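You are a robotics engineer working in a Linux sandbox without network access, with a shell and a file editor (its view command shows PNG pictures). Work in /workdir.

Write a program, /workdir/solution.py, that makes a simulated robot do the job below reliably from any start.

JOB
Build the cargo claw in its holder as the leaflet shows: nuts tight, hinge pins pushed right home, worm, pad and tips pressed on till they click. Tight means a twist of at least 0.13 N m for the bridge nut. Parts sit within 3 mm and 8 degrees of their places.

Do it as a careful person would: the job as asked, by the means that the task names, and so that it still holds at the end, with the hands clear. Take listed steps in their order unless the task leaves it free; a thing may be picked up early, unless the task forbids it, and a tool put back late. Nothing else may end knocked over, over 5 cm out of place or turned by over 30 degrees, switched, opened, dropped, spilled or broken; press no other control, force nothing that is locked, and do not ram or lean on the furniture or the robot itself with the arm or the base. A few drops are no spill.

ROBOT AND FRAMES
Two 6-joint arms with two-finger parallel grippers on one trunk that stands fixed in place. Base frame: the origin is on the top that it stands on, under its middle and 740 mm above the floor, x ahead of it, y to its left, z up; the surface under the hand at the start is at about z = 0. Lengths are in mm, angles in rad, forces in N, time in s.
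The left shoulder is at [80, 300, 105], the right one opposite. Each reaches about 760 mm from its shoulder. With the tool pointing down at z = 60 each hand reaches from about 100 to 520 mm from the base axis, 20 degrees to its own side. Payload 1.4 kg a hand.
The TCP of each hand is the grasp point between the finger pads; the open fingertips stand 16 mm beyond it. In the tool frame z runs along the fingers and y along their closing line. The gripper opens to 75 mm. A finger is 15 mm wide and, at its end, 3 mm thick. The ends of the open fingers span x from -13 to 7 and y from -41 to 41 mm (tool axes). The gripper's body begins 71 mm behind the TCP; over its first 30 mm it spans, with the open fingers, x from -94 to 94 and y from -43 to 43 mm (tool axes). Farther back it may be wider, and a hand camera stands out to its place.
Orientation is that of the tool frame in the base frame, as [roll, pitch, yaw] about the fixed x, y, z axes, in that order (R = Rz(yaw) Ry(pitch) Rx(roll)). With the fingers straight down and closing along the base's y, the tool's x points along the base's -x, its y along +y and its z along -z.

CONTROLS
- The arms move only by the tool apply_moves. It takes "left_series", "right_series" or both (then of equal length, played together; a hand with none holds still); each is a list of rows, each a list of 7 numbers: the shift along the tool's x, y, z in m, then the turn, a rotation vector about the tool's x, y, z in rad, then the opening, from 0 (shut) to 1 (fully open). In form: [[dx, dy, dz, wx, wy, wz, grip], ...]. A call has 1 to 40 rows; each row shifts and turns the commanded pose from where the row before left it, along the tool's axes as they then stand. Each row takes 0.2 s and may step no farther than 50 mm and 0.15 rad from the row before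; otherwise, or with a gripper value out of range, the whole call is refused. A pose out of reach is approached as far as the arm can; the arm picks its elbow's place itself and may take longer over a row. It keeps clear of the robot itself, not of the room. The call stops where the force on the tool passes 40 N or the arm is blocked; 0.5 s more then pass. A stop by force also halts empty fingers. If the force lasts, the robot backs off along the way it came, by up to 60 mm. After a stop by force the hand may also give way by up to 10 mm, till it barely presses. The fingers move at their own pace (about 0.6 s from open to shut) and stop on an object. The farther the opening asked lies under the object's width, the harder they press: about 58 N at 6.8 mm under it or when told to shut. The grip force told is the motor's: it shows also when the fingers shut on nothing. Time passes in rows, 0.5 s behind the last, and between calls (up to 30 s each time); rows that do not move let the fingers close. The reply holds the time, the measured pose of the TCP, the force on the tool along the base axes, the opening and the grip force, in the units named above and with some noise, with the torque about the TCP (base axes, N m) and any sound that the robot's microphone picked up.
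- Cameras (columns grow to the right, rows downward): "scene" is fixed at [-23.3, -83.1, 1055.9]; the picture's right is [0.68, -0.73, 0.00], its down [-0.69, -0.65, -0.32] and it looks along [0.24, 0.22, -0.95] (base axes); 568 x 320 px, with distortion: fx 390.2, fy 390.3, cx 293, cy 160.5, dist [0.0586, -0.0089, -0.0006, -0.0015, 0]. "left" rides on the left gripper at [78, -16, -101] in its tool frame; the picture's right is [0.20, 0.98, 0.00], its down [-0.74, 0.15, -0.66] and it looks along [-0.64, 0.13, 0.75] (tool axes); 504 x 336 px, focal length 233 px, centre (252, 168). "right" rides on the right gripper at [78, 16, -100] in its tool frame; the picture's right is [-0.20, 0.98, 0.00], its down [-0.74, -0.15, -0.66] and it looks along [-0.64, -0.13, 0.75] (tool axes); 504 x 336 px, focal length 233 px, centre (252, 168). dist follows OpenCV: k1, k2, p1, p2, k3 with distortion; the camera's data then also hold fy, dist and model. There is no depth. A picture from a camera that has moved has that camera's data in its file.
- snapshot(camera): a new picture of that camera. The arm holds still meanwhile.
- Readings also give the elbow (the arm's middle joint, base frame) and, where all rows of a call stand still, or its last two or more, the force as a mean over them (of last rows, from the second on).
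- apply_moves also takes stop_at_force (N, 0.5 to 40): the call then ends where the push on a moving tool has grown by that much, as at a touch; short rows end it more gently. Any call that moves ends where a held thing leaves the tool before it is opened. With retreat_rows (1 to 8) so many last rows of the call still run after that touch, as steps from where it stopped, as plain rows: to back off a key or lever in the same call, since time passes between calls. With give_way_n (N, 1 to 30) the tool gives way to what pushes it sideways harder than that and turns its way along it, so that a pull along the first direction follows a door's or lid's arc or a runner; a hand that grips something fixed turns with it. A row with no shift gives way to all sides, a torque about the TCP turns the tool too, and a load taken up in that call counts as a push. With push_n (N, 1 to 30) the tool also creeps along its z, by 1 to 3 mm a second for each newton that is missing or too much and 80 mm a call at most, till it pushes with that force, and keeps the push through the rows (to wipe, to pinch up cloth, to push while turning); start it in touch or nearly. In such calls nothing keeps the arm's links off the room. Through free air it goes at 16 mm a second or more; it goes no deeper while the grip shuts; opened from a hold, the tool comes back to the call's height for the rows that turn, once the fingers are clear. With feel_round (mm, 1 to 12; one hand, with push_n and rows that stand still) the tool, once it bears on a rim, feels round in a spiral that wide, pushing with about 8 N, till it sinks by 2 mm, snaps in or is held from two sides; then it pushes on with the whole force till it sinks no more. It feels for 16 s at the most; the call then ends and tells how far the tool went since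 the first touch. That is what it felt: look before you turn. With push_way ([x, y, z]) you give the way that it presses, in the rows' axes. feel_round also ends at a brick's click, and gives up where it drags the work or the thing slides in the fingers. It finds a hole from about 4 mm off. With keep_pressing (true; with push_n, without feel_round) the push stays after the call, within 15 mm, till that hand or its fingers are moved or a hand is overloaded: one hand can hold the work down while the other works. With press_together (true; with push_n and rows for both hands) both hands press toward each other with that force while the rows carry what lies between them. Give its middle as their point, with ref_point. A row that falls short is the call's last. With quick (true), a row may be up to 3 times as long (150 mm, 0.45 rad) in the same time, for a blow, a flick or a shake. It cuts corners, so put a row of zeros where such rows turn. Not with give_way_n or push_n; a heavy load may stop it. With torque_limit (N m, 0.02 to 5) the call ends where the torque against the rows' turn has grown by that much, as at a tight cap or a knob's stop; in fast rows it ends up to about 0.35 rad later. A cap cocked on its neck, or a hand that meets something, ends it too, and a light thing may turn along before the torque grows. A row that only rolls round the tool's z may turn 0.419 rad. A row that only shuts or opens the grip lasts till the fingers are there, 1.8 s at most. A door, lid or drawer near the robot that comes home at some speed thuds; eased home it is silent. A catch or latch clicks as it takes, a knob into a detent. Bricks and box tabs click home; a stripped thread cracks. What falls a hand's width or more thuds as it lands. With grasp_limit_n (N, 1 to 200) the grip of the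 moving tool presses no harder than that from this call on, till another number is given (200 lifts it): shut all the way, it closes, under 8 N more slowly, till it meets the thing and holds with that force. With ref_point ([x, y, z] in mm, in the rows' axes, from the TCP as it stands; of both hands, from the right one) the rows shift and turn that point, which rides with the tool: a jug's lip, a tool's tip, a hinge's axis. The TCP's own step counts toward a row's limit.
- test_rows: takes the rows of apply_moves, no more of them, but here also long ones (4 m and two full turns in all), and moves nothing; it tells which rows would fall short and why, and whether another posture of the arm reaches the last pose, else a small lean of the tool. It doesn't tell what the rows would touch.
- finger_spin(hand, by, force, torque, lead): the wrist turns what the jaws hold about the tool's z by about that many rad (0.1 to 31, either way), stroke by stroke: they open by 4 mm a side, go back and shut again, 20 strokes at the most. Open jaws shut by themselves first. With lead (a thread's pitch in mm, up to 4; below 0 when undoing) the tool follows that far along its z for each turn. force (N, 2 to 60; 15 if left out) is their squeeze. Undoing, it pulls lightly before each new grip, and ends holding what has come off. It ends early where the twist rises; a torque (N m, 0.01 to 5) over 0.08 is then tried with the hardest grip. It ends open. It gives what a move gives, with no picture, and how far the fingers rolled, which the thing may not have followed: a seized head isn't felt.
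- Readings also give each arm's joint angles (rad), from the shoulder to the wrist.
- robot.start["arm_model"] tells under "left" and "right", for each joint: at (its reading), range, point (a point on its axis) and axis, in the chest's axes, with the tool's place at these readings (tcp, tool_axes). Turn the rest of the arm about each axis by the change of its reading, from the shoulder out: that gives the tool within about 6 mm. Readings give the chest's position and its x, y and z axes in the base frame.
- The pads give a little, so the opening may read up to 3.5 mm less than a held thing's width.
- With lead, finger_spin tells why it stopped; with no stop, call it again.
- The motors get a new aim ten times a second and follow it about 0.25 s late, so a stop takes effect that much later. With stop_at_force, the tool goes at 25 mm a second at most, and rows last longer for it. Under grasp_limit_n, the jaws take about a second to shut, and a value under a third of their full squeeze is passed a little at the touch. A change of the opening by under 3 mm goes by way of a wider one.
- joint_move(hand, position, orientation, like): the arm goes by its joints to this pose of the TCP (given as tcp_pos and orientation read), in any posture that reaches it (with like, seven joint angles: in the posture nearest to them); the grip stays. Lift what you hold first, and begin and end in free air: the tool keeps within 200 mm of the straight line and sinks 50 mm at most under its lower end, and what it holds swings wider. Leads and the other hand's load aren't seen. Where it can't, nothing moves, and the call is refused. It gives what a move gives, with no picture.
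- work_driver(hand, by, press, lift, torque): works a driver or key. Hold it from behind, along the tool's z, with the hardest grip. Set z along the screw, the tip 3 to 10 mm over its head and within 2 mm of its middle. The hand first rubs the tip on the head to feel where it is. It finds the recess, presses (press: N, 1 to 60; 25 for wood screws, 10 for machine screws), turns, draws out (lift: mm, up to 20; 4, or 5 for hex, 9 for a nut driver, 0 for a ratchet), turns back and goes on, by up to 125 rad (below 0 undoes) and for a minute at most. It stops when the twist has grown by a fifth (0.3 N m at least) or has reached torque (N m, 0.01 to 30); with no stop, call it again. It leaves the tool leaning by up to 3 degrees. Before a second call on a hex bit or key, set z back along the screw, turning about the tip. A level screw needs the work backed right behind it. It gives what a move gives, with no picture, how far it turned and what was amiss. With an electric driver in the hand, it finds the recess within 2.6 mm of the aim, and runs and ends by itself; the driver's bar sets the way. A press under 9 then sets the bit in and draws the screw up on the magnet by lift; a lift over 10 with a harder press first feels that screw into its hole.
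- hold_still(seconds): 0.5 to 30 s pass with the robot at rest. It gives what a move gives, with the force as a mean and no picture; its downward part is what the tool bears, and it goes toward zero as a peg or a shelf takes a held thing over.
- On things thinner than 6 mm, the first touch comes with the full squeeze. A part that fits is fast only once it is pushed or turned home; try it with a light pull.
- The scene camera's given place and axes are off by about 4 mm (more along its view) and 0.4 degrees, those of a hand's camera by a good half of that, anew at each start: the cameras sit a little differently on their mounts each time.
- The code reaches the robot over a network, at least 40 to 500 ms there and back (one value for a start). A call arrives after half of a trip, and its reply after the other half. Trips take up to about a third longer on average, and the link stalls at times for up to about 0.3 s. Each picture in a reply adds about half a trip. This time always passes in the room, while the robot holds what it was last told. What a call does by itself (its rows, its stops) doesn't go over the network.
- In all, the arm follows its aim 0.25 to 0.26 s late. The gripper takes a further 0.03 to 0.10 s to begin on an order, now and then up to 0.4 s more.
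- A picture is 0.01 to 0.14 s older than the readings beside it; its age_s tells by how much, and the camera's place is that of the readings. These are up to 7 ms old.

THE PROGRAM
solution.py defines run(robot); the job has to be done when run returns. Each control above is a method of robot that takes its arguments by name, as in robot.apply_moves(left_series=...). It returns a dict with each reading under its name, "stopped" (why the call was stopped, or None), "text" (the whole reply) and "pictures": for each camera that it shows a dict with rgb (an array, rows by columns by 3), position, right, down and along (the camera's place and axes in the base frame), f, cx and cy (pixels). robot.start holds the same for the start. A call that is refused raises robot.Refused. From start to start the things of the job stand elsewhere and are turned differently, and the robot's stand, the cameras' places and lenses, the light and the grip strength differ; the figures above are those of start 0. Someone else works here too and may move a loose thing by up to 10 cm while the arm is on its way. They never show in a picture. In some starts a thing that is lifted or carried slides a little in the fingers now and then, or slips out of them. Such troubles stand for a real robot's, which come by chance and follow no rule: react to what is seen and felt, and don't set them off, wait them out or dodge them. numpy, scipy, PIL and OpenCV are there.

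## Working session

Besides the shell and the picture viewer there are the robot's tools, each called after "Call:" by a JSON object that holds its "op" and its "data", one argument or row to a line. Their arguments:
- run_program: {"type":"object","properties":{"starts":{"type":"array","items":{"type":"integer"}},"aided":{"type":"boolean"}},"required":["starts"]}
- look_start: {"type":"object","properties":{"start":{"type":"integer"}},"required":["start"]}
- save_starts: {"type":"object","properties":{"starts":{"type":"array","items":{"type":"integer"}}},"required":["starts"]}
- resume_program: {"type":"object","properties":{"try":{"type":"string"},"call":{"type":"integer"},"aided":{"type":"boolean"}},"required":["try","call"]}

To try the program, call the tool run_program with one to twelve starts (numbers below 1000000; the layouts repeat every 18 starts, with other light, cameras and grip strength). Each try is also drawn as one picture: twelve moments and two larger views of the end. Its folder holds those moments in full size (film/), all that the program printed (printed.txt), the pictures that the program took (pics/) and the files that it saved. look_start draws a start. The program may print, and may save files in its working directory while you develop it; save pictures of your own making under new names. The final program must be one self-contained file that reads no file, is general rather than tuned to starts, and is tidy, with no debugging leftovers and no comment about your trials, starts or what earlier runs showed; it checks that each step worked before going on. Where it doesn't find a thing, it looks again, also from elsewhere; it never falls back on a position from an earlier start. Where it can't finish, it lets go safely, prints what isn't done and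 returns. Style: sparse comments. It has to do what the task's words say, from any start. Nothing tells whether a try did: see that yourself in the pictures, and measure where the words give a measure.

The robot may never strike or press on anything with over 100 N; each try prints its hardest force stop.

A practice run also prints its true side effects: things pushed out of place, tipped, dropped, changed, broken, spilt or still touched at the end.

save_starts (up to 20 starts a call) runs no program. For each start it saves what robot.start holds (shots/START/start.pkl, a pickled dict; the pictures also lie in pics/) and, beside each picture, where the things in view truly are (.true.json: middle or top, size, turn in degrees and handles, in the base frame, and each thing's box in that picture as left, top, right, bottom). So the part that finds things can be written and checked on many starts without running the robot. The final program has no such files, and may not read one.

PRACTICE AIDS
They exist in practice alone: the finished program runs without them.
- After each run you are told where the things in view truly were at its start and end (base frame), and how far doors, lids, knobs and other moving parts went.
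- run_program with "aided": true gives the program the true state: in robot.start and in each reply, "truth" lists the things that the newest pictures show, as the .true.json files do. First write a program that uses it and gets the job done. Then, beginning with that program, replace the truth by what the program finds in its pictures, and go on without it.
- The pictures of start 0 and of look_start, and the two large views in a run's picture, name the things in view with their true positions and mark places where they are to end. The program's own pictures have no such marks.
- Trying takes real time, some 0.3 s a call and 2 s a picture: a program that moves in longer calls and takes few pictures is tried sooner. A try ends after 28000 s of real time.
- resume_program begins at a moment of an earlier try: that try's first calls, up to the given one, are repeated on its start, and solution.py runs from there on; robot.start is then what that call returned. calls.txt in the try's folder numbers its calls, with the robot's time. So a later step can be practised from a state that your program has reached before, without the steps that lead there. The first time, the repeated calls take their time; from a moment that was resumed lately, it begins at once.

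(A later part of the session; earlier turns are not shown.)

View /workdir/v/a.png

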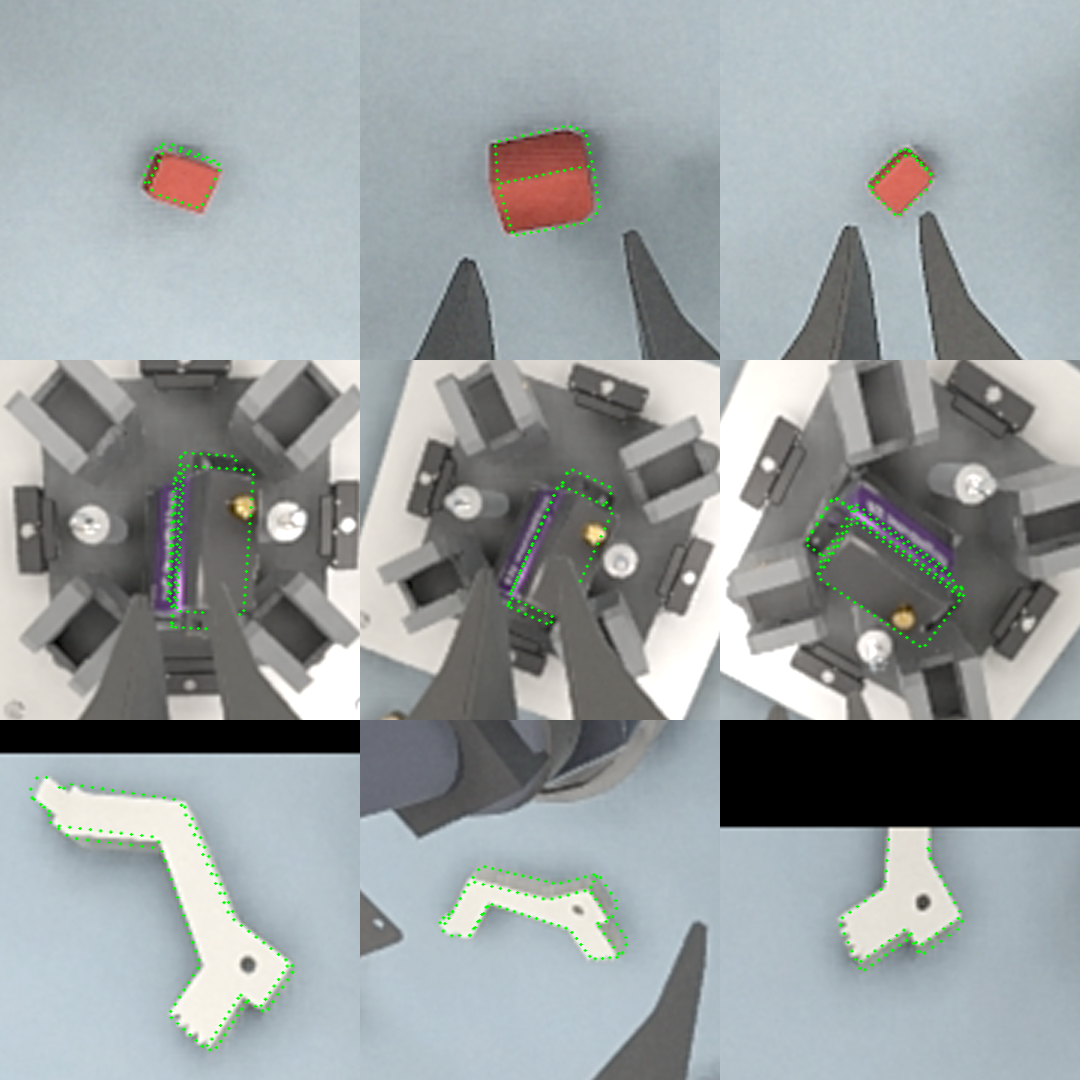

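```bash
cd /workdir; wc -l src/*.py lib.py drive.py fake.py; cat src/a_math.py src/d_arm.py
```

```text
   114 src/a_math.py
   171 src/b_solid.py
   197 src/c_fit.py
   422 src/d_arm.py
   168 src/e_parts.py
   256 src/f_world.py
   113 src/f_zfallen.py
    85 src/g_space.py
   180 src/h_bench.py
   154 src/i_plan.py
   339 src/j_hand.py
   193 src/k_job.py
   147 lib.py
    40 drive.py
    63 fake.py
  2642 total
import itertools
import re
from collections import namedtuple
from functools import cached_property

import cv2
import numpy as np
from numpy.linalg import inv, norm
from scipy.ndimage import distance_transform_edt
from scipy.sparse.csgraph import dijkstra
from scipy.spatial import ConvexHull
from scipy.spatial.transform import Rotation

cv2.setNumThreads(1)
rad = np.radians
UP = np.array([0.0, 0.0, 1.0])


# ---------------------------------------------------------------- frames

def skew(v):
    return np.array([[0, -v[2], v[1]], [v[2], 0, -v[0]], [-v[1], v[0], 0]], float)


def rot(v):
    t = norm(v)
    if t < 1e-12:
        return np.eye(3)
    K = skew(np.asarray(v) / t)
    return np.eye(3) + np.sin(t) * K + (1 - np.cos(t)) * K @ K


def rotvec(R):
    w = np.array([R[2, 1] - R[1, 2], R[0, 2] - R[2, 0], R[1, 0] - R[0, 1]]) / 2
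    s, c = norm(w), (R[0, 0] + R[1, 1] + R[2, 2] - 1) / 2
    if c < -0.95:
        return Rotation.from_matrix(R).as_rotvec()
    return w if s < 1e-9 else w * np.arctan2(s, c) / s


def frame(R, p=(0, 0, 0)):
    T = np.zeros(np.broadcast_shapes(np.shape(R)[:-2], np.shape(p)[:-1]) + (4, 4))
    T[..., :3, :3], T[..., :3, 3], T[..., 3, 3] = R, p, 1
    return T


def shift(x=0, y=0, z=0):
    return frame(np.eye(3), (x, y, z))


def spin(axis, a):
    """Rotations about a coordinate axis, for one angle or many."""
    R, i, j = np.zeros(np.shape(a) + (3, 3)), (axis + 1) % 3, (axis + 2) % 3
    R[..., axis, axis] = 1
    R[..., i, i] = R[..., j, j] = np.cos(a)
    R[..., j, i], R[..., i, j] = np.sin(a), -np.sin(a)
    return R


def turn_x(deg):
    return frame(spin(0, rad(deg)))


def turn_y(deg):
    return frame(spin(1, rad(deg)))


def turn_z(deg):
    return frame(spin(2, rad(deg)))


def moved(T, d):
    return frame(T[..., :3, :3], T[..., :3, 3] + d)


def apply(T, X):
    X = np.asarray(X, float)
    return X @ np.swapaxes(T[..., :3, :3], -1, -2) + (T[..., :3, 3] if X.ndim == 1 else T[..., None, :3, 3])


def twist(x):
    return frame(rot(x[3:]), x[:3])


def untwist(T):
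    return np.concatenate([T[:3, 3], rotvec(T[:3, :3])])


def adjoint(T):
    A = np.zeros((6, 6))
    A[:3, :3] = A[3:, 3:] = T[:3, :3]
    A[:3, 3:] = skew(T[:3, 3]) @ T[:3, :3]
    return A


def spread(mm, deg):
    """Covariance of a pose from its spreads along and about its own axes."""
    return np.diag(np.r_[np.ones(3) * mm, rad(np.ones(3) * deg)] ** 2)


def yaw_of(T):
    return np.degrees(np.arctan2(T[1, 0], T[0, 0]))


def wrap(deg, period=360):
    return (deg + period / 2) % period - period / 2


def unit(v):
    return np.asarray(v, float) / max(norm(v), 1e-12)


def angle(a, b):
    return np.degrees(np.arccos(np.clip(unit(a) @ unit(b), -1, 1)))
# ---------------------------------------------------------------- the arms

class Setback(Exception):
    """A step went wrong in a way that a fresh look and another try may mend."""


class Belief:
    """Mean and covariance of all the small unknowns: the arms' errors and the poses of things."""

    def __init__(self):
        self.x, self.P = np.zeros(0), np.zeros((0, 0))

    def add(self, mean, sd):
        first = len(self.x)
        self.x = np.r_[self.x, np.ones(6) * mean]
        self.P = np.pad(self.P, (0, 6))
        self.P[first:, first:] = np.diag((np.ones(6) * sd) ** 2)
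        return slice(first, first + 6)

    def reset(self, block, cov):
        self.x[block] = self.P[block] = self.P[:, block] = 0
        self.P[block, block] = cov

    def fade(self, block, keep, sd):
        self.x[block] *= keep
        self.P[block] *= keep
        self.P[:, block] *= keep
        self.P[block, block] += np.diag(sd ** 2) * (1 - keep ** 2)

    def loosen(self, block, cov):
        self.P[block, block] += cov

    def tie(self, block, H):
        """Adds H @ x to a block."""
        F = np.eye(len(self.x))
        F[block] += H
        self.x, self.P = F @ self.x, F @ self.P @ F.T

    def learn(self, h, change, sd):
        """Takes in one reading, which puts h @ x higher by change."""
        gain = self.P @ h / (h @ self.P @ h + sd ** 2)
        self.x += gain * change
        self.P -= np.outer(gain, h @ self.P)

    def absorb(self, H, before, change, after):
        """Takes in that H @ x has moved by change and its covariance has shrunk from before to after."""
        K = np.linalg.solve(before, H @ self.P).T
        self.x += K @ change
        self.P -= K @ (before - after) @ K.T
        self.P = (self.P + self.P.T) / 2


class Linkage:
    """An arm's kinematics. Its angles are heading, shoulder, elbow, wrist pitch, wrist tilt and roll."""

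    def __init__(self, model, chest):
        real = [i for i, (low, high) in enumerate(model["range"]) if high > low]
        at, span, P, A = (np.array(model[k], float)[real] for k in ("at", "range", "point", "axis"))
        P += chest
        tool = frame(Rotation.from_matrix(np.array(model["tool_axes"]).T).as_matrix(), np.add(model["tcp"], chest))
        wrist = P[5] + unit(A[5]) * ((P[4] - P[5]) @ unit(A[5]))
        ahead = np.cross(A[1], UP)
        self.base = P[0] * [1, 1, 0]
        plane = (np.array([P[1], P[2], P[3], wrist]) - self.base) @ np.array([ahead, UP]).T
        self.shoulder, self.lengths = plane[0], norm(np.diff(plane, axis=0), axis=1)
        self.wrist = apply(inv(tool), wrist)
        now = self.solve(tool)
        signs = np.sign((self.chain(now)[2] * A).sum(1))
        self.limits = np.sort(now[:, None] + signs[:, None] * (span - at[:, None]))
        self.limits[2, 0] = 0.12

    def points(self, q):
        """Shoulder, elbow, wrist pitch joint and wrist, for one set of angles or many."""
        pitch = np.cumsum(q[..., 1:4], axis=-1)
        steps = np.stack([np.sin(pitch), np.cos(pitch)], -1) * self.lengths[:, None]
        r, z = np.moveaxis(self.shoulder + np.cumsum(np.insert(steps, 0, 0, axis=-2), axis=-2), -1, 0)
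        return self.base + np.stack([r * np.cos(q[..., :1]), r * np.sin(q[..., :1]), z], -1)

    def pose(self, q):
        R = spin(2, q[..., 0]) @ spin(1, q[..., 1:4].sum(-1)) @ spin(0, q[..., 4]) @ spin(2, q[..., 5])
        return frame(R, self.points(q)[..., 3, :] - R @ self.wrist)

    def chain(self, q):
        """The tool's pose, and a point and the axis of each joint."""
        T, P, M = self.pose(q), self.points(q), spin(2, q[0]) @ spin(1, q[1:4].sum())
        return T, np.vstack([self.base, P, P[3]]), np.array([UP, M[:, 1], M[:, 1], M[:, 1], M[:, 0], T[:3, 2]])

    def solve(self, T):
        """Angles for one or many tool poses; nan where the arm is too short."""
        R = T[..., :3, :3]
        W = T[..., :3, 3] + R @ self.wrist - self.base
        heading = np.arctan2(W[..., 1], W[..., 0])
        c, s = np.cos(heading)[..., None], np.sin(heading)[..., None]
        ahead, side = c * R[..., 0, :] + s * R[..., 1, :], c * R[..., 1, :] - s * R[..., 0, :]
        pitch = np.arctan2(ahead[..., 2], R[..., 2, 2]) % (2 * np.pi)
        r = np.hypot(W[..., 0], W[..., 1]) - self.shoulder[0] - self.lengths[2] * np.sin(pitch)
        z = W[..., 2] - self.shoulder[1] - self.lengths[2] * np.cos(pitch)
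        a, b = self.lengths[:2]
        bend = (r * r + z * z - a * a - b * b) / (2 * a * b)
        elbow = np.arccos(np.where(abs(bend) < 1, bend, np.nan))
        shoulder = np.arctan2(r, z) - np.arctan2(b * np.sin(elbow), a + b * np.cos(elbow))
        return np.stack([heading, shoulder, elbow, pitch - shoulder - elbow, -np.arcsin(np.clip(side[..., 2], -1, 1)),
                         np.arctan2(side[..., 0], side[..., 1])], -1)

    def room(self, q):
        """How far the angles keep from the joints' ends."""
        return np.nan_to_num(np.minimum(q - self.limits[:, 0], self.limits[:, 1] - q).min(-1), nan=-1)

    @staticmethod
    def load(q):
        """Rough torques of the arm's own weight, in N m."""
        upper, fore, hand = np.moveaxis(np.sin(np.cumsum(q[..., 1:4], axis=-1)), -1, 0)
        wrist = hand * (1.0 + 0.5 * np.cos(q[..., 4]))
        tilt = 0.5 * np.sin(q[..., 4]) * np.cos(q[..., 1:4].sum(-1))
        return np.stack([0 * tilt, 8.6 * upper + 5.2 * fore + wrist, 5.2 * fore + wrist, wrist, tilt, 0 * tilt], -1)


def camera_pose(data):
    axes = np.array([data["right"], data["down"], data["along"]]).T
    return frame(Rotation.from_matrix(axes).as_matrix(), data["position"])


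def leeway(way, across, along, tilt, roll):
    """Weights that make one unit of each of these errors of a pose, given in mm and degrees."""
    weight, A = np.zeros((6, 6)), np.outer(way, way)
    weight[:3, :3], weight[3:, 3:] = (np.eye(3) - A) / across + A / along, np.degrees((np.eye(3) - A) / tilt + A / roll)
    return weight


class Arm:
    """One arm: where it truly is, and how to move it in spite of its soft, sticky joints."""

    DRIFT = np.array([1.5, 1.5, 2, 3, 3, 3]) / 1000
    FLEX = np.array([1, 1.35, 2, 6, 14, 10]) / 1000
    FRICTION = np.array([[5.5, 4.5, 18, 13, 11, 10], [4.7, 8.5, 10, 13, 10, 9]]) / 1000
    FRICTION_PER_LOAD = np.array([[0, 2.3, 0, 0, 0, 0], [0, 1.2, 0, 0, 0, 0]]) / 1000
    SCATTER = np.array([1.5, 2.4, 2.6, 1.9, 1.6, 2]) / 1000
    JITTER = 0.0007
    HOME = shift(338, 0, 115) @ turn_y(180)
    STIFFNESS = np.array([80, 80, 80, 10, 10, 10])
    WIDEST = 75.0

    def __init__(self, robot, name, belief):
        self.robot, self.name, self.belief = robot, name, belief
        self.link = Linkage(robot.start["arm_model"][name], np.array(robot.start["chest position"], float))
        self.offset = belief.add(np.array([0, 0, 10, 14, 0, 0]) / 1000, np.array([25, 12, 15, 30, 32, 30]) / 1000)
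        self.play = belief.add(np.array([-3, -1, -0.5, -1.5, -2, -3]) / 1000, np.array([1, 0.7, 0.7, 1.5, 1.5, 2]) / 1000)
        self.sag = belief.add(np.array([0, 0.3, 0, 6, 14, 0]) / 1000, np.array([0, 0.7, 0.9, 2, 4, 0]) / 1000)
        self.drift, self.flex, self.strain = belief.add(0, self.DRIFT), belief.add(0, self.FLEX / 2), np.zeros(6)
        self.jitter = belief.add(0, self.JITTER)
        self.stand = belief.add(0, np.array([1, 1, 1.5, 0.004, 0.005, 0.001]))
        self.mount = belief.add(0, np.array([1.8, 1.8, 3, 0.005, 0.005, 0.005]))
        self.way, self.q, self.held = np.zeros(6), self.link.solve(moved(self.HOME, self.link.base)), None
        # The readings are zeroed at the home pose: there the joints' errors leave the TCP in place.
        T, G = self.place()
        G[:, self.stand] = G[:, self.drift] = G[:, self.jitter] = 0
        belief.tie(self.stand, np.vstack([skew(T[:3, 3]) @ G[3:] - G[:3], 0 * G[3:]]))
        self.q, self.trim = None, np.zeros((2, 6))
        self.read(robot.start)
        self.aim, self.opening, self.clicked, self.refuge = self.q.copy(), self.width, False, None
        self.lens, self.camera_sums = None, 0.01 * np.eye(6, 8)

    def read(self, reply):
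        get = lambda key: np.array(reply[f"{self.name}_{key}"], float)
        self.note(frame(Rotation.from_euler("xyz", get("orientation")).as_matrix(), get("tcp_pos")))
        self.width, self.force, self.moment = float(get("grip_width")), get("contact_force"), get("moment")
        self.squeeze, self.clock = float(get("finger_force")), reply["clock"]
        strain = self.jacobian(self.tool()[:3, 3]).T @ np.r_[self.force / 1000, self.moment] * np.clip(norm(self.force) / 1.5 - 1.6, 0, 1)
        self.belief.fade(self.flex, np.exp(-norm(strain - self.strain)), self.FLEX / 2)
        self.strain = strain

    def note(self, T):
        q = self.link.solve(T)
        if self.q is not None:
            self.way = np.clip(self.way + (q - self.q) * (abs(q - self.q) > 0.002) / 0.004, -1, 1)
            self.belief.fade(self.drift, np.exp(-norm(q - self.q) / 0.5), self.DRIFT)
            self.belief.fade(self.jitter, np.exp(-norm(q - self.q) / 0.001), np.full(6, self.JITTER))
        self.q = q

    def bend(self, q):
        """How far the links stand from the readings q when the tool touches nothing."""
        x = self.belief.x
        return x[self.offset] + x[self.drift] + x[self.jitter] + x[self.play] * self.way + x[self.sag] * self.link.load(q)

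    def true_angles(self):
        return self.q + self.bend(self.q) + (self.FLEX + self.belief.x[self.flex]) * self.strain

    def footing(self):
        return shift(*self.link.base) @ twist(self.belief.x[self.stand]) @ shift(*-self.link.base)

    def tool(self, q=None):
        return self.footing() @ self.link.pose(self.true_angles() if q is None else q + self.bend(q))

    def joints_for(self, T):
        """The readings at which the tool truly has the pose, or the poses, T."""
        q = self.link.solve(inv(self.footing()) @ T)
        return q - self.bend(q)

    def lens_pose(self):
        return self.lens @ twist(self.belief.x[self.mount])

    def place(self):
        """The tool's pose, and its world twist per change of the belief."""
        T, P, A = self.link.chain(self.true_angles())
        J, G = np.vstack([np.cross(P, A).T, A.T]), np.zeros((6, len(self.belief.x)))
        G[:, self.offset] = G[:, self.drift] = G[:, self.jitter] = J
        G[:, self.play], G[:, self.sag] = J * self.way, J * self.link.load(self.q)
        G[:, self.flex] = J * self.strain
        G[:, self.stand] = adjoint(shift(*self.link.base))
        return self.footing() @ T, G

    def camera(self):
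        T, G = self.place()
        C = T @ self.lens_pose()
        G[:, self.mount] = adjoint(C)
        return C, G

    def jacobian(self, point):
        """Shift of a point that rides with the tool, and turn of the tool, per turn of each joint."""
        _, P, A = self.link.chain(self.true_angles())
        return np.vstack([np.cross(A, apply(inv(self.footing()), point) - P).T, A.T])

    def hear(self, reply):
        for sound in re.findall("snap|click|pop", " ".join(re.findall("heard:.*", reply.get("text", "")))):
            self.clicked = sound != "pop"
        if notes(reply.get("text", "")): log("    NOTE", self.name, notes(reply["text"]))  #dev
        return reply

    def snapshot(self):
        data = self.hear(self.robot.snapshot(camera=self.name))["pictures"][self.name]
        T = self.link.pose(self.q)
        if self.lens is None:
            self.lens = inv(T) @ camera_pose(data)
        # The camera's given pose has steady errors in tool and base axes; the rest is creep since the last reading.
        off = untwist(inv(T) @ camera_pose(data) @ inv(self.lens)).reshape(2, 3).T
        A = np.c_[np.eye(3), T[:3, :3].T]
        gain = A @ inv(self.camera_sums[:, :6])
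        creep = (off - gain @ self.camera_sums[:, 6:]).T
        if (norm(creep, axis=1) > np.sqrt(1 + np.trace(gain @ A.T)) * np.array([0.9, 0.004])).any():
            log("    crept", creep.ravel() * [1, 1, 1, 1000, 1000, 1000])  #dev
            self.note(T @ twist(creep.ravel()))
        else:
            self.camera_sums += A.T @ np.c_[A, off]
        return Picture(data)

    def play_rows(self, rows, **options):
        reply = self.hear(self.robot.apply_moves(**{self.name + "_series": rows}, **options))
        self.read(reply)
        return not reply["stopped"] and "out of reach" not in reply["text"]

    def sync(self, q):
        """Sets the commanded pose outright; rows only step from it, and a stop of either arm changes it."""
        self.aim, T = self.within_limits(q), self.link.pose(self.within_limits(q))
        try:
            self.read(self.hear(self.robot.joint_move(hand=self.name, position=T[:3, 3].tolist(),
                                                      orientation=Rotation.from_matrix(T[:3, :3]).as_euler("xyz").tolist())))
        except self.robot.Refused:
            log("    SYNC refused")  #dev
            pass

    def rows(self, aims, opening):
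        poses = self.link.pose(np.array([self.aim, *aims]))
        steps = [untwist(inv(a) @ b) for a, b in zip(poses, poses[1:])]
        return [[*(s[:3] / 1000).tolist(), *s[3:].tolist(), float(np.clip(opening / self.WIDEST, 0, 1))] for s in steps]

    def spaced(self, aims):
        """The aims, with more between them where a row would be too long."""
        out = []
        for a, b in zip([self.aim, *aims], aims):
            step = untwist(inv(self.link.pose(a)) @ self.link.pose(b))
            n = int(max(norm(step[:3]) / 44, norm(step[3:]) / 0.147)) + 1
            out += [a + (b - a) * k / n for k in range(1, n + 1)]
        return out

    def send(self, aims, opening=None, **options):
        """Plays commanded angles as rows. Tells whether all of them ran."""
        self.opening = self.opening if opening is None else opening
        aims = self.spaced(aims)
        for first in range(0, len(aims), 40):
            part = aims[first:first + 40]
            if not self.play_rows(self.rows(part, self.opening), **options):
                self.sync(self.q)
                return False
            self.aim = part[-1]
        return True

    def admits(self, T):
        """Whether the robot's own guard lets the tool come down to T, with some room for the aim's lead."""
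        q = self.within_limits(self.joints_for(moved(T, 16 * unit((self.link.base - T[:3, 3]) * [1, 1, 0]))))
        above = np.r_[q[0], -0.2, 1.1, 1.6, q[4:]]
        rows = self.rows([*np.linspace(self.aim, above, 7)[1:], *np.linspace(above, q, 7)[1:]], self.opening)
        short = re.search(r"fall short: row ([\d, ]+)", self.robot.test_rows(**{self.name + "_series": rows})["text"])
        return not short or str(len(rows)) not in re.findall(r"\d+", short[1])

    def lead(self, change, q):
        """How far the aim must run ahead, against friction, for the joints to move by change at the angles q."""
        back, forth = (self.FRICTION[k] + self.trim[k] + self.FRICTION_PER_LOAD[k] * self.link.load(q) for k in (0, 1))
        return np.where(change > 0, forth, back) * np.tanh(change / 0.002)

    def within_limits(self, q):
        return np.clip(q, self.link.limits[:, 0] + 0.004, self.link.limits[:, 1] - 0.004)

    def resample(self, path, speed):
        """Angles along a path from here, one a row, at about speed mm/s and easing out."""
        dense = [self.q]
        for q in path:
            n = int(abs(q - dense[-1]).max() / 0.04) + 1
            dense += list(dense[-1] + (q - dense[-1]) * np.arange(1, n + 1)[:, None] / n)
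        poses = self.link.pose(np.array(dense))
        steps = [untwist(inv(a) @ b) for a, b in zip(poses, poses[1:])]
        time = np.cumsum([0] + [max(norm(s[:3]) / speed, norm(s[3:]) / min(0.62, speed / 150)) + 1e-6 for s in steps])
        n = int(time[-1] / 0.2 + 0.8) + 1
        pace = np.minimum(np.minimum(np.arange(1, n + 1), np.arange(n, 0, -1)) / 1.7, 1)
        at = np.cumsum(pace) / pace.sum() * time[-1]
        return np.array([np.interp(at, time, joint) for joint in np.transpose(dense)]).T

    def follow(self, path, speed=190, opening=None, rest=1):
        """Moves through a list of angles, as they will be read."""
        path = self.resample(path, speed)
        aims = list(self.within_limits(path + self.lead(np.diff(np.vstack([self.q, path]), axis=0), path)))
        return self.send(aims + aims[-1:] * rest, opening)

    def line(self, goal, start=None):
        """Angles along a straight line to a true tool pose."""
        start = self.tool() if start is None else start
        step = untwist(inv(start) @ goal)
        n = int(norm(step[:3]) / 15 + norm(step[3:]) / 0.1) + 1
        return self.joints_for(np.array([start @ twist(step * k / n) for k in range(1, n + 1)]))

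    def wait(self, rows=1, opening=None):
        return self.send([self.aim] * rows, opening)

    def shut(self, newtons=200):
        self.opening = 0
        self.play_rows(self.rows([self.aim] * 2, 0), grasp_limit_n=newtons)

    def strain_for(self, q, force, point, torque=0):
        """How far the aim must lie past the angles q for a point that rides with the tool to bear on something."""
        T, P, A = self.link.chain(q)
        return (np.cross(A, apply(T, point) - P) @ force / 1000 + A @ UP * torque) * (1 / self.STIFFNESS + self.FLEX)

    def push(self, force, point, rows=3):
        """Presses with a force at a point that rides with the tool and bears on something."""
        q = self.joints_for(self.tool())
        change = self.strain_for(q, force, point)
        aim = self.within_limits(q + change + self.lead(change / 10, q))
        return self.send([self.aim + (aim - self.aim) * k / rows for k in range(1, rows + 1)] + [aim])

    def rock(self, force, sides, point):
        """Presses at a point that is held from all sides, while a sideways force goes round twice."""
        q, turn = self.joints_for(self.tool()), np.linspace(0, 4 * np.pi, 17)
        swell = np.minimum(np.minimum(turn, turn[::-1]) / 1.5, 1)
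        strains = [self.strain_for(q, force + side, point) for side in (swell * [np.cos(turn), np.sin(turn)]).T @ sides]
        aims = self.within_limits(q + strains + self.lead(np.diff(strains, axis=0, prepend=0), q))
        return self.send([(self.aim + aims[0]) / 2, *aims, aims[-1]])

    def sweep(self, poses, force, point, **options):
        """Goes through true tool poses, one a row, while pressing with a force."""
        Q = self.joints_for(poses)
        aims = Q + self.lead(np.diff(np.vstack([self.q, Q]), axis=0), Q) + [self.strain_for(q, force, point) for q in Q]
        return self.send([*self.within_limits(aims), self.within_limits(aims[-1])], **options)

    def relax(self):
        """Takes the load off the tool."""
        q = self.joints_for(self.tool())
        aim = self.within_limits(q + 0.5 * self.lead(q - self.q, q))
        return self.send([(self.aim + aim) / 2, aim])

    def error(self, goal, point):
        """The shift of a point that rides with the tool, and the turn, that lead to a tool pose."""
        T = self.tool()
        return np.r_[apply(goal, point) - apply(T, point), rotvec(goal[:3, :3] @ T[:3, :3].T)]

    def choose(self, goal, point, weight):
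        """The turns toward a tool pose of those joints that will get there most exactly."""
        error, J = weight @ self.error(goal, point), weight @ self.jacobian(apply(self.tool(), point))
        scatter, best = (J * J).sum(0) * self.SCATTER ** 2, (np.inf, None)
        for chosen in itertools.product((0, 1), repeat=6):
            part = J * chosen
            change = np.linalg.solve(part.T @ part + 25 * np.eye(6), part.T @ error)
            cost = norm(error - J @ change) ** 2 + 0.8 * scatter @ chosen
            if any(chosen) and cost < best[0] and self.link.room(self.q + change) > 0.005:
                best = cost, change
        if best[1] is None:
            raise Setback("the arm cannot get there")
        return best[1]

    def creep(self, change, preload=0):
        """Turns some joints slowly. The others are held, against as much of a preload as their friction bears."""
        start = self.joints_for(self.tool())
        held = np.clip(preload, 0.6 * self.lead(-np.ones(6), start), 0.6 * self.lead(np.ones(6), start))
        lead, n = np.where(change == 0, held, self.lead(np.sign(change), start)), 2 + int(abs(change).max() / 0.02)
        aims = [start + 0.7 * lead] + [start + lead + change * min(k / n, 1) for k in range(1, n + 2)]
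        if not self.send(list(self.within_limits(np.array(aims)))):
            raise Setback("the arm cannot get there")
        return self.q - start

    def nudge(self, goal, point, weight):
        """One correction toward a tool pose; what it falls short by tells of the joints' friction."""
        change, free = self.choose(goal, point, weight), norm(self.force) < 3
        went = self.creep(change)
        if free and norm(self.force) < 3:
            self.trim[(change > 0) * 1, range(6)] += 0.4 * np.clip((change - went) * np.sign(change), -0.005, 0.005)
            self.trim = np.clip(0.98 * self.trim, -0.003, 0.006)
        log("      nudge", (change * 1000).round(1), (went * 1000).round(1))  #dev
        if free and norm(self.force) < 3 and abs(change - went)[:3].max() > 0.013:
            log("    DESYNC")  #dev
            self.sync(self.q)

    def settle(self, goal, point, weight, tries=3):
        for _ in range(tries):
            if norm(weight @ self.error(goal, point)) > 1:
                self.nudge(goal, point, weight)

    def advance(self, way, point, mm):
        """Moves a point that rides with the tool a short way, by few joints. Returns how far it went."""
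        T = self.tool()
        change = self.choose(moved(T, 3 * way), point, leeway(way, 0.5, 0.5, 1.5, 1.5))
        change *= mm / max(way @ self.jacobian(apply(T, point))[:3] @ change, 1.5)
        went = self.creep(change, self.strain_for(self.q, 3 * way, point))
        log("      advance", (change * 1000).round(1), (went * 1000).round(1))  #dev
        return way @ (apply(self.tool(), point) - apply(T, point))
```

```bash
cd /workdir; cat src/j_hand.py
```

```text
# ---------------------------------------------------------------- picking and placing

GAP, OVER = 2.5, 5
AIMS = np.moveaxis(np.mgrid[-6:6.1:0.25, -6:6.1:0.25], 0, -1)


def passing(offsets, room):
    """The chance that a nose so far off its line gets past a ledge."""
    return 1 / (1 + norm(offsets / room, axis=-1) ** 6)


class Handler(Planner):
    """Takes parts up and brings them into their seats."""

    def go(self, arm, speed, *goals, rest=1):
        """Moves along straight lines through true tool poses."""
        path = np.vstack([arm.line(b, a) for a, b in zip((arm.tool(), *goals), goals)])
        if arm.link.room(path).min() < -0.03 or not arm.follow(path, speed, None, rest):
            raise Setback("the hand did not get through")

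    def leave(self, arm, speed=50):
        """Goes back out of a tight place, the way that the hand came."""
        refuge, arm.refuge = arm.refuge, None
        if refuge is not None:
            reachable = arm.link.room(arm.line(refuge)).min() > -0.03
            self.go(arm, speed, refuge if reachable else arm.tool() @ shift(z=-25), rest=2)

    def in_jaws(self, part, cov):
        """Turns a covariance about the pinch, in the tool's axes, into one of the held part."""
        A = adjoint(inv(part.local()) @ shift(*PINCH))
        cov = A @ cov @ A.T
        if part.kind.round:
            cov[5] = cov[:, 5] = 0
        return cov

    def slide(self, part, mm, deg):
        """Covariance of a slide between the jaws, which goes mostly downward."""
        down = np.r_[part.parent.tool()[2, :3] * [1, 0, 1], 0, 0, 0] * mm
        return self.in_jaws(part, spread([0.6 * mm, 0.1 * mm, 0.6 * mm], [0.2 * deg, deg, 0.2 * deg]) + np.outer(down, down))

    def unsure_grip(self, part):
        """Covariance of a part just grasped; the camera tells least along its line of sight."""
        ray = np.r_[unit(PINCH - part.parent.lens[:3, 3]) * [1.2, 0, 1.2], 0, 0, 0]
        return self.in_jaws(part, spread([0.5, 0.22, 0.5], [0.6, 1, 0.6]) + np.outer(ray, ray))

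    def forget(self, part):
        self.lost = part.centre()
        if part.seat:
            part.seat.part = None
        if part in self.things:
            self.things.remove(part)

    def check_grip(self, arm):
        if arm.held and arm.width < arm.held.width - 5.5:
            part, arm.held = arm.held, None
            self.forget(part)
            raise Setback(f"the {part.kind.name} slipped out")

    def gauge(self, view, parent=None):
        """Measures the holder, and a part in it that the next one goes onto."""
        if view.sees(self.holder, 1):
            view.measure(self.holder, surprise=4.5)
        if parent not in (None, self.holder) and view.sees(parent, 1):
            self.belief.loosen(parent.block, parent.seat.play / 12)
            view.measure(parent, surprise=3.5)

    def sight(self, arm, seat=None, pressed=False):
        """Measures the held part, which may have slid, and what its seat belongs to. False if the part is amiss."""
        self.check_grip(arm)
        view, part, tries = View(arm, self.things), arm.held, []
        if seat:
            self.gauge(view, seat.parent)
        for handicap, mm, deg in ((0, 0.05, 1.2 if pressed else 0.2), (0.1, 2, 5), (0.14, 5, 12)):
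            cov = self.slide(part, mm, deg)
            fit = view.fit(part, cov)
            rise = part.pose()[2, :3] @ (apply(twist(fit.change), part.middle) - part.middle)
            handicap += 0.03 * max(fit.surprise - 2.5, 0) + 0.1 * (rise > 1.5 and not pressed)
            tries.append((fit.score * fit.alike - handicap, cov, fit))
            hidden = tries[0][2].shown < 0.65 * part.shown
            if hidden or tries[-1][0] > part.score - 0.08:
                break
        _, cov, fit = max(tries, key=lambda one: one[0])
        fit.good = fit.alike and fit.score > 0.4
        if fit.good:
            self.belief.loosen(part.block, cov)
            view.take(fit)
            part.score, part.shown = fit.score, part.shown or fit.shown
        show(view, [(part, fit)] + FITS)  #dev
        if fit is not tries[0][2]: log("    slid", fit.good, fit.change * [1, 1, 1, 57, 57, 57], [round(t[2].score, 2) for t in tries])  #dev
        if hidden: log("    hidden %.2f %.2f" % (fit.shown, part.shown))  #dev
        return fit.good or hidden

    def approach(self, move, opening):
        """Brings the open jaws round a part."""
        arm, part = move.arm, move.part
        goal, planned = lambda: part.pose() @ move.hold, part.centre()
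        self.travel(arm, arm.joints_for(moved(goal(), move.out)), opening)
        doubt = part.seat.play / 12 if part.seat else lying(part.kind, part.pose(), 1, 1.5)
        self.belief.loosen(part.block, doubt)
        view = self.look(arm)
        fit = view.measure(part, surprise=8) if part in self.things else None
        if fit: show(view, [(part, fit)])  #dev
        if not part.seat and not (fit and fit.good):
            self.forget(part)
            view.study()
            raise Setback(f"the {part.kind.name} is not where it was")
        arm.refuge = moved(goal(), move.out)
        way = arm.line(goal(), arm.refuge)
        if norm(part.centre() - planned) > 8 or not self.terrain(arm, part).around(arm, way, hand_points(opening - 2)[::2]).all():
            arm.refuge = None
            raise Setback(f"the {part.kind.name} has to be reached another way")
        self.go(arm, 45, arm.refuge, moved(goal(), unit(move.out)), rest=2)
        view = View(arm, self.things)
        self.gauge(view)
        self.belief.loosen(part.block, doubt / 4)
        fit = view.measure(part, surprise=9)
        show(view, [(part, fit)])  #dev
        if not fit.good and not part.seat:
            raise Setback(f"the {part.kind.name} was lost from sight")
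        weight = leeway(UP, 1.7, 1.5, 2, 6 if part.kind.round else 2.5)
        arm.settle(goal(), PINCH, weight, 4)
        if norm(weight @ arm.error(goal(), PINCH)) > 3:
            raise Setback(f"the jaws did not get round the {part.kind.name}")

    def grasp(self, move):
        arm, part, opening = move.arm, move.part, move.width + WIDE
        self.approach(move, opening)
        error = untwist(inv(arm.tool() @ shift(*PINCH)) @ part.pose() @ move.hold @ shift(*PINCH))
        log("  closing", error * [1, 1, 1, 57, 57, 57], tell(self, part))  #dev
        arm.shut()
        log("  closed", arm.width, arm.squeeze, arm.force)  #dev
        if not -5 < arm.width - move.width < 2:
            arm.wait(3, max(opening, arm.width + WIDE))
            raise Setback(f"the jaws missed the {part.kind.name}")
        part.grip = shift(*PINCH) @ twist(error * [1, 0, 1, 0, 1, 0]) @ shift(*-PINCH) @ inv(move.hold)
        part.width, arm.held, arm.refuge = move.width, part, moved(arm.tool(), self.lift(part))
        self.regard(arm)

    def regard(self, arm):
        """Starts afresh from the pose in which the held part was grasped."""
        part = arm.held
        part.put(arm, part.grip, 1e-8 * np.eye(6))
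        part.score, part.shown, part.exit = 0.65, 0, None
        self.belief.loosen(part.block, self.unsure_grip(part))

    def pick(self, move):
        self.grasp(move)
        self.leave(move.arm, 45)
        self.sight(move.arm)

    def target(self, part, seat, turn, back, aside=(0, 0)):
        """The tool's pose that has the held part so far back from its seat, and so far off its line."""
        return moved(seat.pose() @ turn, np.r_[aside, -back] @ seat.axes()) @ inv(part.local())

    def offset(self, part, seat):
        """How far the part's nose is off its line, in two directions, and how far it has yet to go."""
        return seat.axes() @ (apply(part.pose(), seat.nose) - apply(seat.pose(), seat.nose)) * [1, 1, -1]

    def offset_change(self, part, seat):
        """The change of that offset per change of the belief."""
        W, G = part.place()
        return (seat.axes() * [[1], [1], [-1]]) @ np.c_[np.eye(3), -skew(apply(W, seat.nose))] @ (G - seat.parent.place()[1])

    def stance_for(self, arm, seat, terrain):
        part = arm.held
        return self.stances(arm, terrain, part.kind, seat.pose(), seat.turns, inv(part.local())[None], part.width + LOOSE - 2,
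                            -seat.way() * (seat.entry + HOVER), 0.02)[0]

    def carry(self, arm, seat):
        """Brings the held part before its seat. Returns the stance for it."""
        part, terrain = arm.held, self.terrain(arm)
        stance = self.stance_for(arm, seat, terrain)
        if np.isinf(stance.cost):
            raise Setback(f"the {part.kind.name} cannot be seated as it is held")
        backs = seat.entry + HOVER + np.arange(0, 50, 5)
        Q = arm.joints_for(np.array([self.target(part, seat, stance.turn, back) for back in backs]))
        Q = Q[np.cumprod(arm.link.room(Q) > 0.01) > 0]
        clear = terrain.around(arm, Q, self.load_points(arm, arm.width))
        k = np.argmax(np.minimum(clear, 10) * np.cumprod(terrain.around(arm, Q, hand_points(arm.width)) > 0))
        log("  carry", "%.1f" % stance.cost, Q[k], backs[k], clear[k], stance.out)  #dev
        self.travel(arm, Q[k])
        if not self.sight(arm, seat) and not self.sight(arm, seat) and seat.parent:
            raise Setback(f"the {part.kind.name} cannot be made out in the hand")
        arm.refuge = self.target(part, seat, stance.turn, backs[k])
        return stance

    def chances(self, part, seat, room, misses):
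        """For each of the aims, how likely it is to get the nose past a ledge that it has missed at some offsets."""
        H = self.offset_change(part, seat)[:2]
        doubt = H @ self.belief.P @ H.T + 0.4 ** 2 * np.eye(2)
        hole = (1 + ((AIMS @ inv(doubt)) * AIMS).sum(-1) / 4) ** -3
        for miss in misses:
            hole *= 1 - 0.85 * passing(AIMS - miss, room)
        chance = cv2.filter2D(hole, -1, passing(AIMS, room), borderType=cv2.BORDER_CONSTANT)
        return chance * np.exp(-(AIMS ** 2).sum(-1) / 24)

    def align(self, arm, seat, turn, ledge, misses):
        """Holds the nose just short of a ledge, where it has a good chance to pass. False if it stays far off."""
        part, nose = arm.held, apply(arm.held.local(), seat.nose)
        weight = leeway(seat.way(), 1, 1.2, 1.3, 6 if part.kind.round else 1)
        weight[:3, :3] = seat.axes() / np.r_[np.clip(ledge.room / 2.5, 0.35, 1), 1.2][:, None]
        for k in range(7):
            if k in (1 if misses else 0, 4):
                self.sight(arm, seat)
            chance, offset = self.chances(part, seat, ledge.room, [miss - ledge.centre for miss in misses]), self.offset(part, seat)
            aim, off = AIMS.reshape(-1, 2)[chance.argmax()] + ledge.centre, norm(AIMS + ledge.centre - offset[:2], axis=2)
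            goal = self.target(part, seat, turn, ledge.depth + GAP, aim)
            log("    align", offset, aim, "%.2f" % (chance.flat[off.argmin()] / chance.max()), np.degrees(arm.error(goal, nose)[3:]), arm.force)  #dev
            ready = abs(offset[2] - ledge.depth - GAP) < 1.5 + 0.15 * k and norm((weight @ arm.error(goal, nose))[3:]) < 1.1 + 0.2 * k
            if ready and chance.flat[off.argmin()] > (0.88 - 0.04 * k) * chance.max():
                return True
            arm.nudge(goal, nose, weight)
        return norm(self.offset(part, seat)[:2] - aim) < 4

    def press(self, arm, seat, turn, ledge):
        """Moves the held part on until it clicks, bears on something or is deep enough to sink by itself."""
        part, forces = arm.held, list(seat.presses)
        nose, left = apply(part.local(), seat.nose), lambda: self.offset(part, seat)[2]
        step = max(left() - ledge.depth, 0) + OVER
        free = arm.advance(seat.way(), nose, step) > step - 2.5
        for _ in range(12):
            self.check_grip(arm)
            offset = self.offset(part, seat)
            log("  pressed", free, offset, arm.force, arm.clicks)  #dev
            if seat.clicks and arm.clicks or seat.sinks and offset[2] < 1.5:
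                return True
            if offset[2] < -5:
                break
            if free and offset[2] > 1.5:
                step = min(offset[2] + (not seat.sinks), 9)
                centre = next((ahead.centre for ahead in seat.ledges if ahead.depth < offset[2]), 0)
                aside = np.where((ledge.room < 2) & (offset[2] < ledge.depth), offset[:2], centre)
                self.go(arm, 25, self.target(part, seat, turn, offset[2] - step, aside))
                free = offset[2] - left() > step - 2
            elif forces and (forces[0] == seat.presses[0] or offset[2] < seat.gate.depth - 1.5):
                arm.push(forces[0] * seat.way(), nose)
                free = offset[2] - left() > 1.5
                forces = forces[not free:]
            else:
                break
        return False

    def bearing(self, part, seat):
        """Works out which ledge has stopped the nose, and learns from that. Returns None if it passed them all."""
        H, accounts, room = self.offset_change(part, seat), [], np.array([5.0, 5.0])
        for ledge in [*seat.ledges, None]:
            mean, sd = np.array([0, 0, ledge.depth if ledge else -seat.sinks]), np.r_[np.hypot(room / 2, 0.35), 0.5]
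            doubt, gap = H @ self.belief.P @ H.T + np.diag(sd ** 2), mean - self.offset(part, seat)
            accounts.append((gap @ np.linalg.solve(doubt, gap) + np.log(np.linalg.det(doubt)), ledge, mean, sd))
            room = np.minimum(room, ledge.room + abs(ledge.centre) if ledge else 0)
        misfit, ledge, mean, sd = min(accounts, key=lambda account: account[0])
        sd *= max(1, misfit / 20)
        log("  bearing", self.offset(part, seat), np.sqrt(np.diag(H @ self.belief.P @ H.T)), np.round([a[0] for a in accounts], 1), tell(self, part))  #dev
        for k in range(3 if ledge else 2):
            self.belief.learn(H[k], mean[k] - self.offset(part, seat)[k], sd[k])
        log("  learnt", self.offset(part, seat))  #dev
        return ledge

    def insert(self, arm, seat, turn):
        """Gets the held part into its seat, by sight and by what each touch tells."""
        part, arm.clicks = arm.held, 0
        for _ in range(3):
            ledge, misses, start = seat.gate, [], arm.refuge
            if ledge is not seat.ledges[0]:
                start = self.target(part, seat, turn, seat.entry + GAP + 2, ledge.centre)
                self.go(arm, 35, start)
                arm.settle(start, apply(part.local(), seat.nose), leeway(seat.way(), 1.2, 3, 2, 2))
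            self.go(arm, 35, start, self.target(part, seat, turn, ledge.depth + GAP + 0.5, ledge.centre), rest=2)
            for _ in range(6):
                if not self.align(arm, seat, turn, ledge, misses):
                    break
                log("  aligned %.0f" % self.robot.clock, len(misses), self.offset(part, seat), tell(self, part))  #dev
                if self.press(arm, seat, turn, ledge):
                    return
                self.sight(arm, seat, True)
                stop, offset = self.bearing(part, seat), self.offset(part, seat)
                if arm.clicks if seat.clicks else not stop and offset[2] < 2.2 + 0.3 * len(misses):
                    return
                if stop and stop is not ledge:
                    misses = []
                ledge = stop or (ledge if seat.clicks else Ledge(offset[2], np.array([3.0, 3.0]), np.zeros(2)))
                misses.append(offset[:2])
            arm.relax()
            self.go(arm, 30, arm.refuge, rest=0)
            arm.sync(arm.aim)
            self.belief.loosen(part.block, self.unsure_grip(part))
            self.sight(arm, seat, True)
        raise Setback(f"the {part.kind.name} does not go in")

    def set_down(self, arm, seat, turn):
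        part = arm.held
        goal, nose = self.target(part, seat, turn, 4), apply(part.local(), seat.nose)
        self.go(arm, 35, arm.refuge, goal)
        arm.settle(goal, nose, leeway(UP, 5, 2, 1.5, 8))
        for _ in range(3):
            step = max(self.offset(part, seat)[2], 0) + 4
            if arm.advance(-UP, nose, step) < step - 2:
                break
        log("  down", self.offset(part, seat), arm.force)  #dev

    def check_seated(self, view, part, seat):
        """A part that is seen to stand short of its seat counts as loose again."""
        way = np.r_[part.pose()[:3, :3].T @ seat.way(), 0, 0, 0]
        home, short = view.fit(part), view.fit(part, np.outer(way, way) * 6 ** 2)
        log("  check", "%.2f %.2f %.1f" % (home.score, short.score, -short.change @ way))  #dev
        if not seat.clicks and short.alike and -short.change @ way > 2.2 and short.score > max(home.score + 0.12, 0.5):
            part.put(None, part.pose() @ twist(short.change), spread(1, 1))
            seat.part, part.seat, part.exit = None, None, -seat.way() * (seat.entry + seat.sinks + short.change @ way + HOVER)
            raise Setback(f"the {part.kind.name} is not home")

    def release(self, arm, seat, stance):
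        """Lets go of a seated part, and looks whether it stays."""
        part = arm.held
        arm.relax()
        W = part.pose()
        arm.wait(2, part.width + LOOSE)
        arm.held, arm.refuge = None, moved(arm.tool(), stance.out)
        if seat.parent:
            part.put(seat.parent, moved(seat.T, -seat.sinks * UP), seat.play)
            seat.part, part.seat = part, seat
        else:
            T = moved(seat.T @ stance.turn, (W - seat.T)[:3, 3] * [1, 1, 0])
            part.put(None, T, lying(part.kind, T, 3, 4))
        self.leave(arm)
        view = View(arm, self.things)
        self.gauge(view)
        if seat.parent:
            self.check_seated(view, part, seat)
        view.measure(part, surprise=3.5 if seat.parent else 6)
        show(view, FITS[::-1])  #dev
        log("  released %.0f" % self.robot.clock, part.kind.name, FITS[-1][1].good, self.belief.x[part.block] * [1, 1, 1, 57, 57, 57], tell(self, part))  #dev

    def place(self, arm, seat):
        stance = self.carry(arm, seat)
        if seat.parent:
            self.insert(arm, seat, stance.turn)
        else:
            self.set_down(arm, seat, stance.turn)
        self.release(arm, seat, stance)
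```

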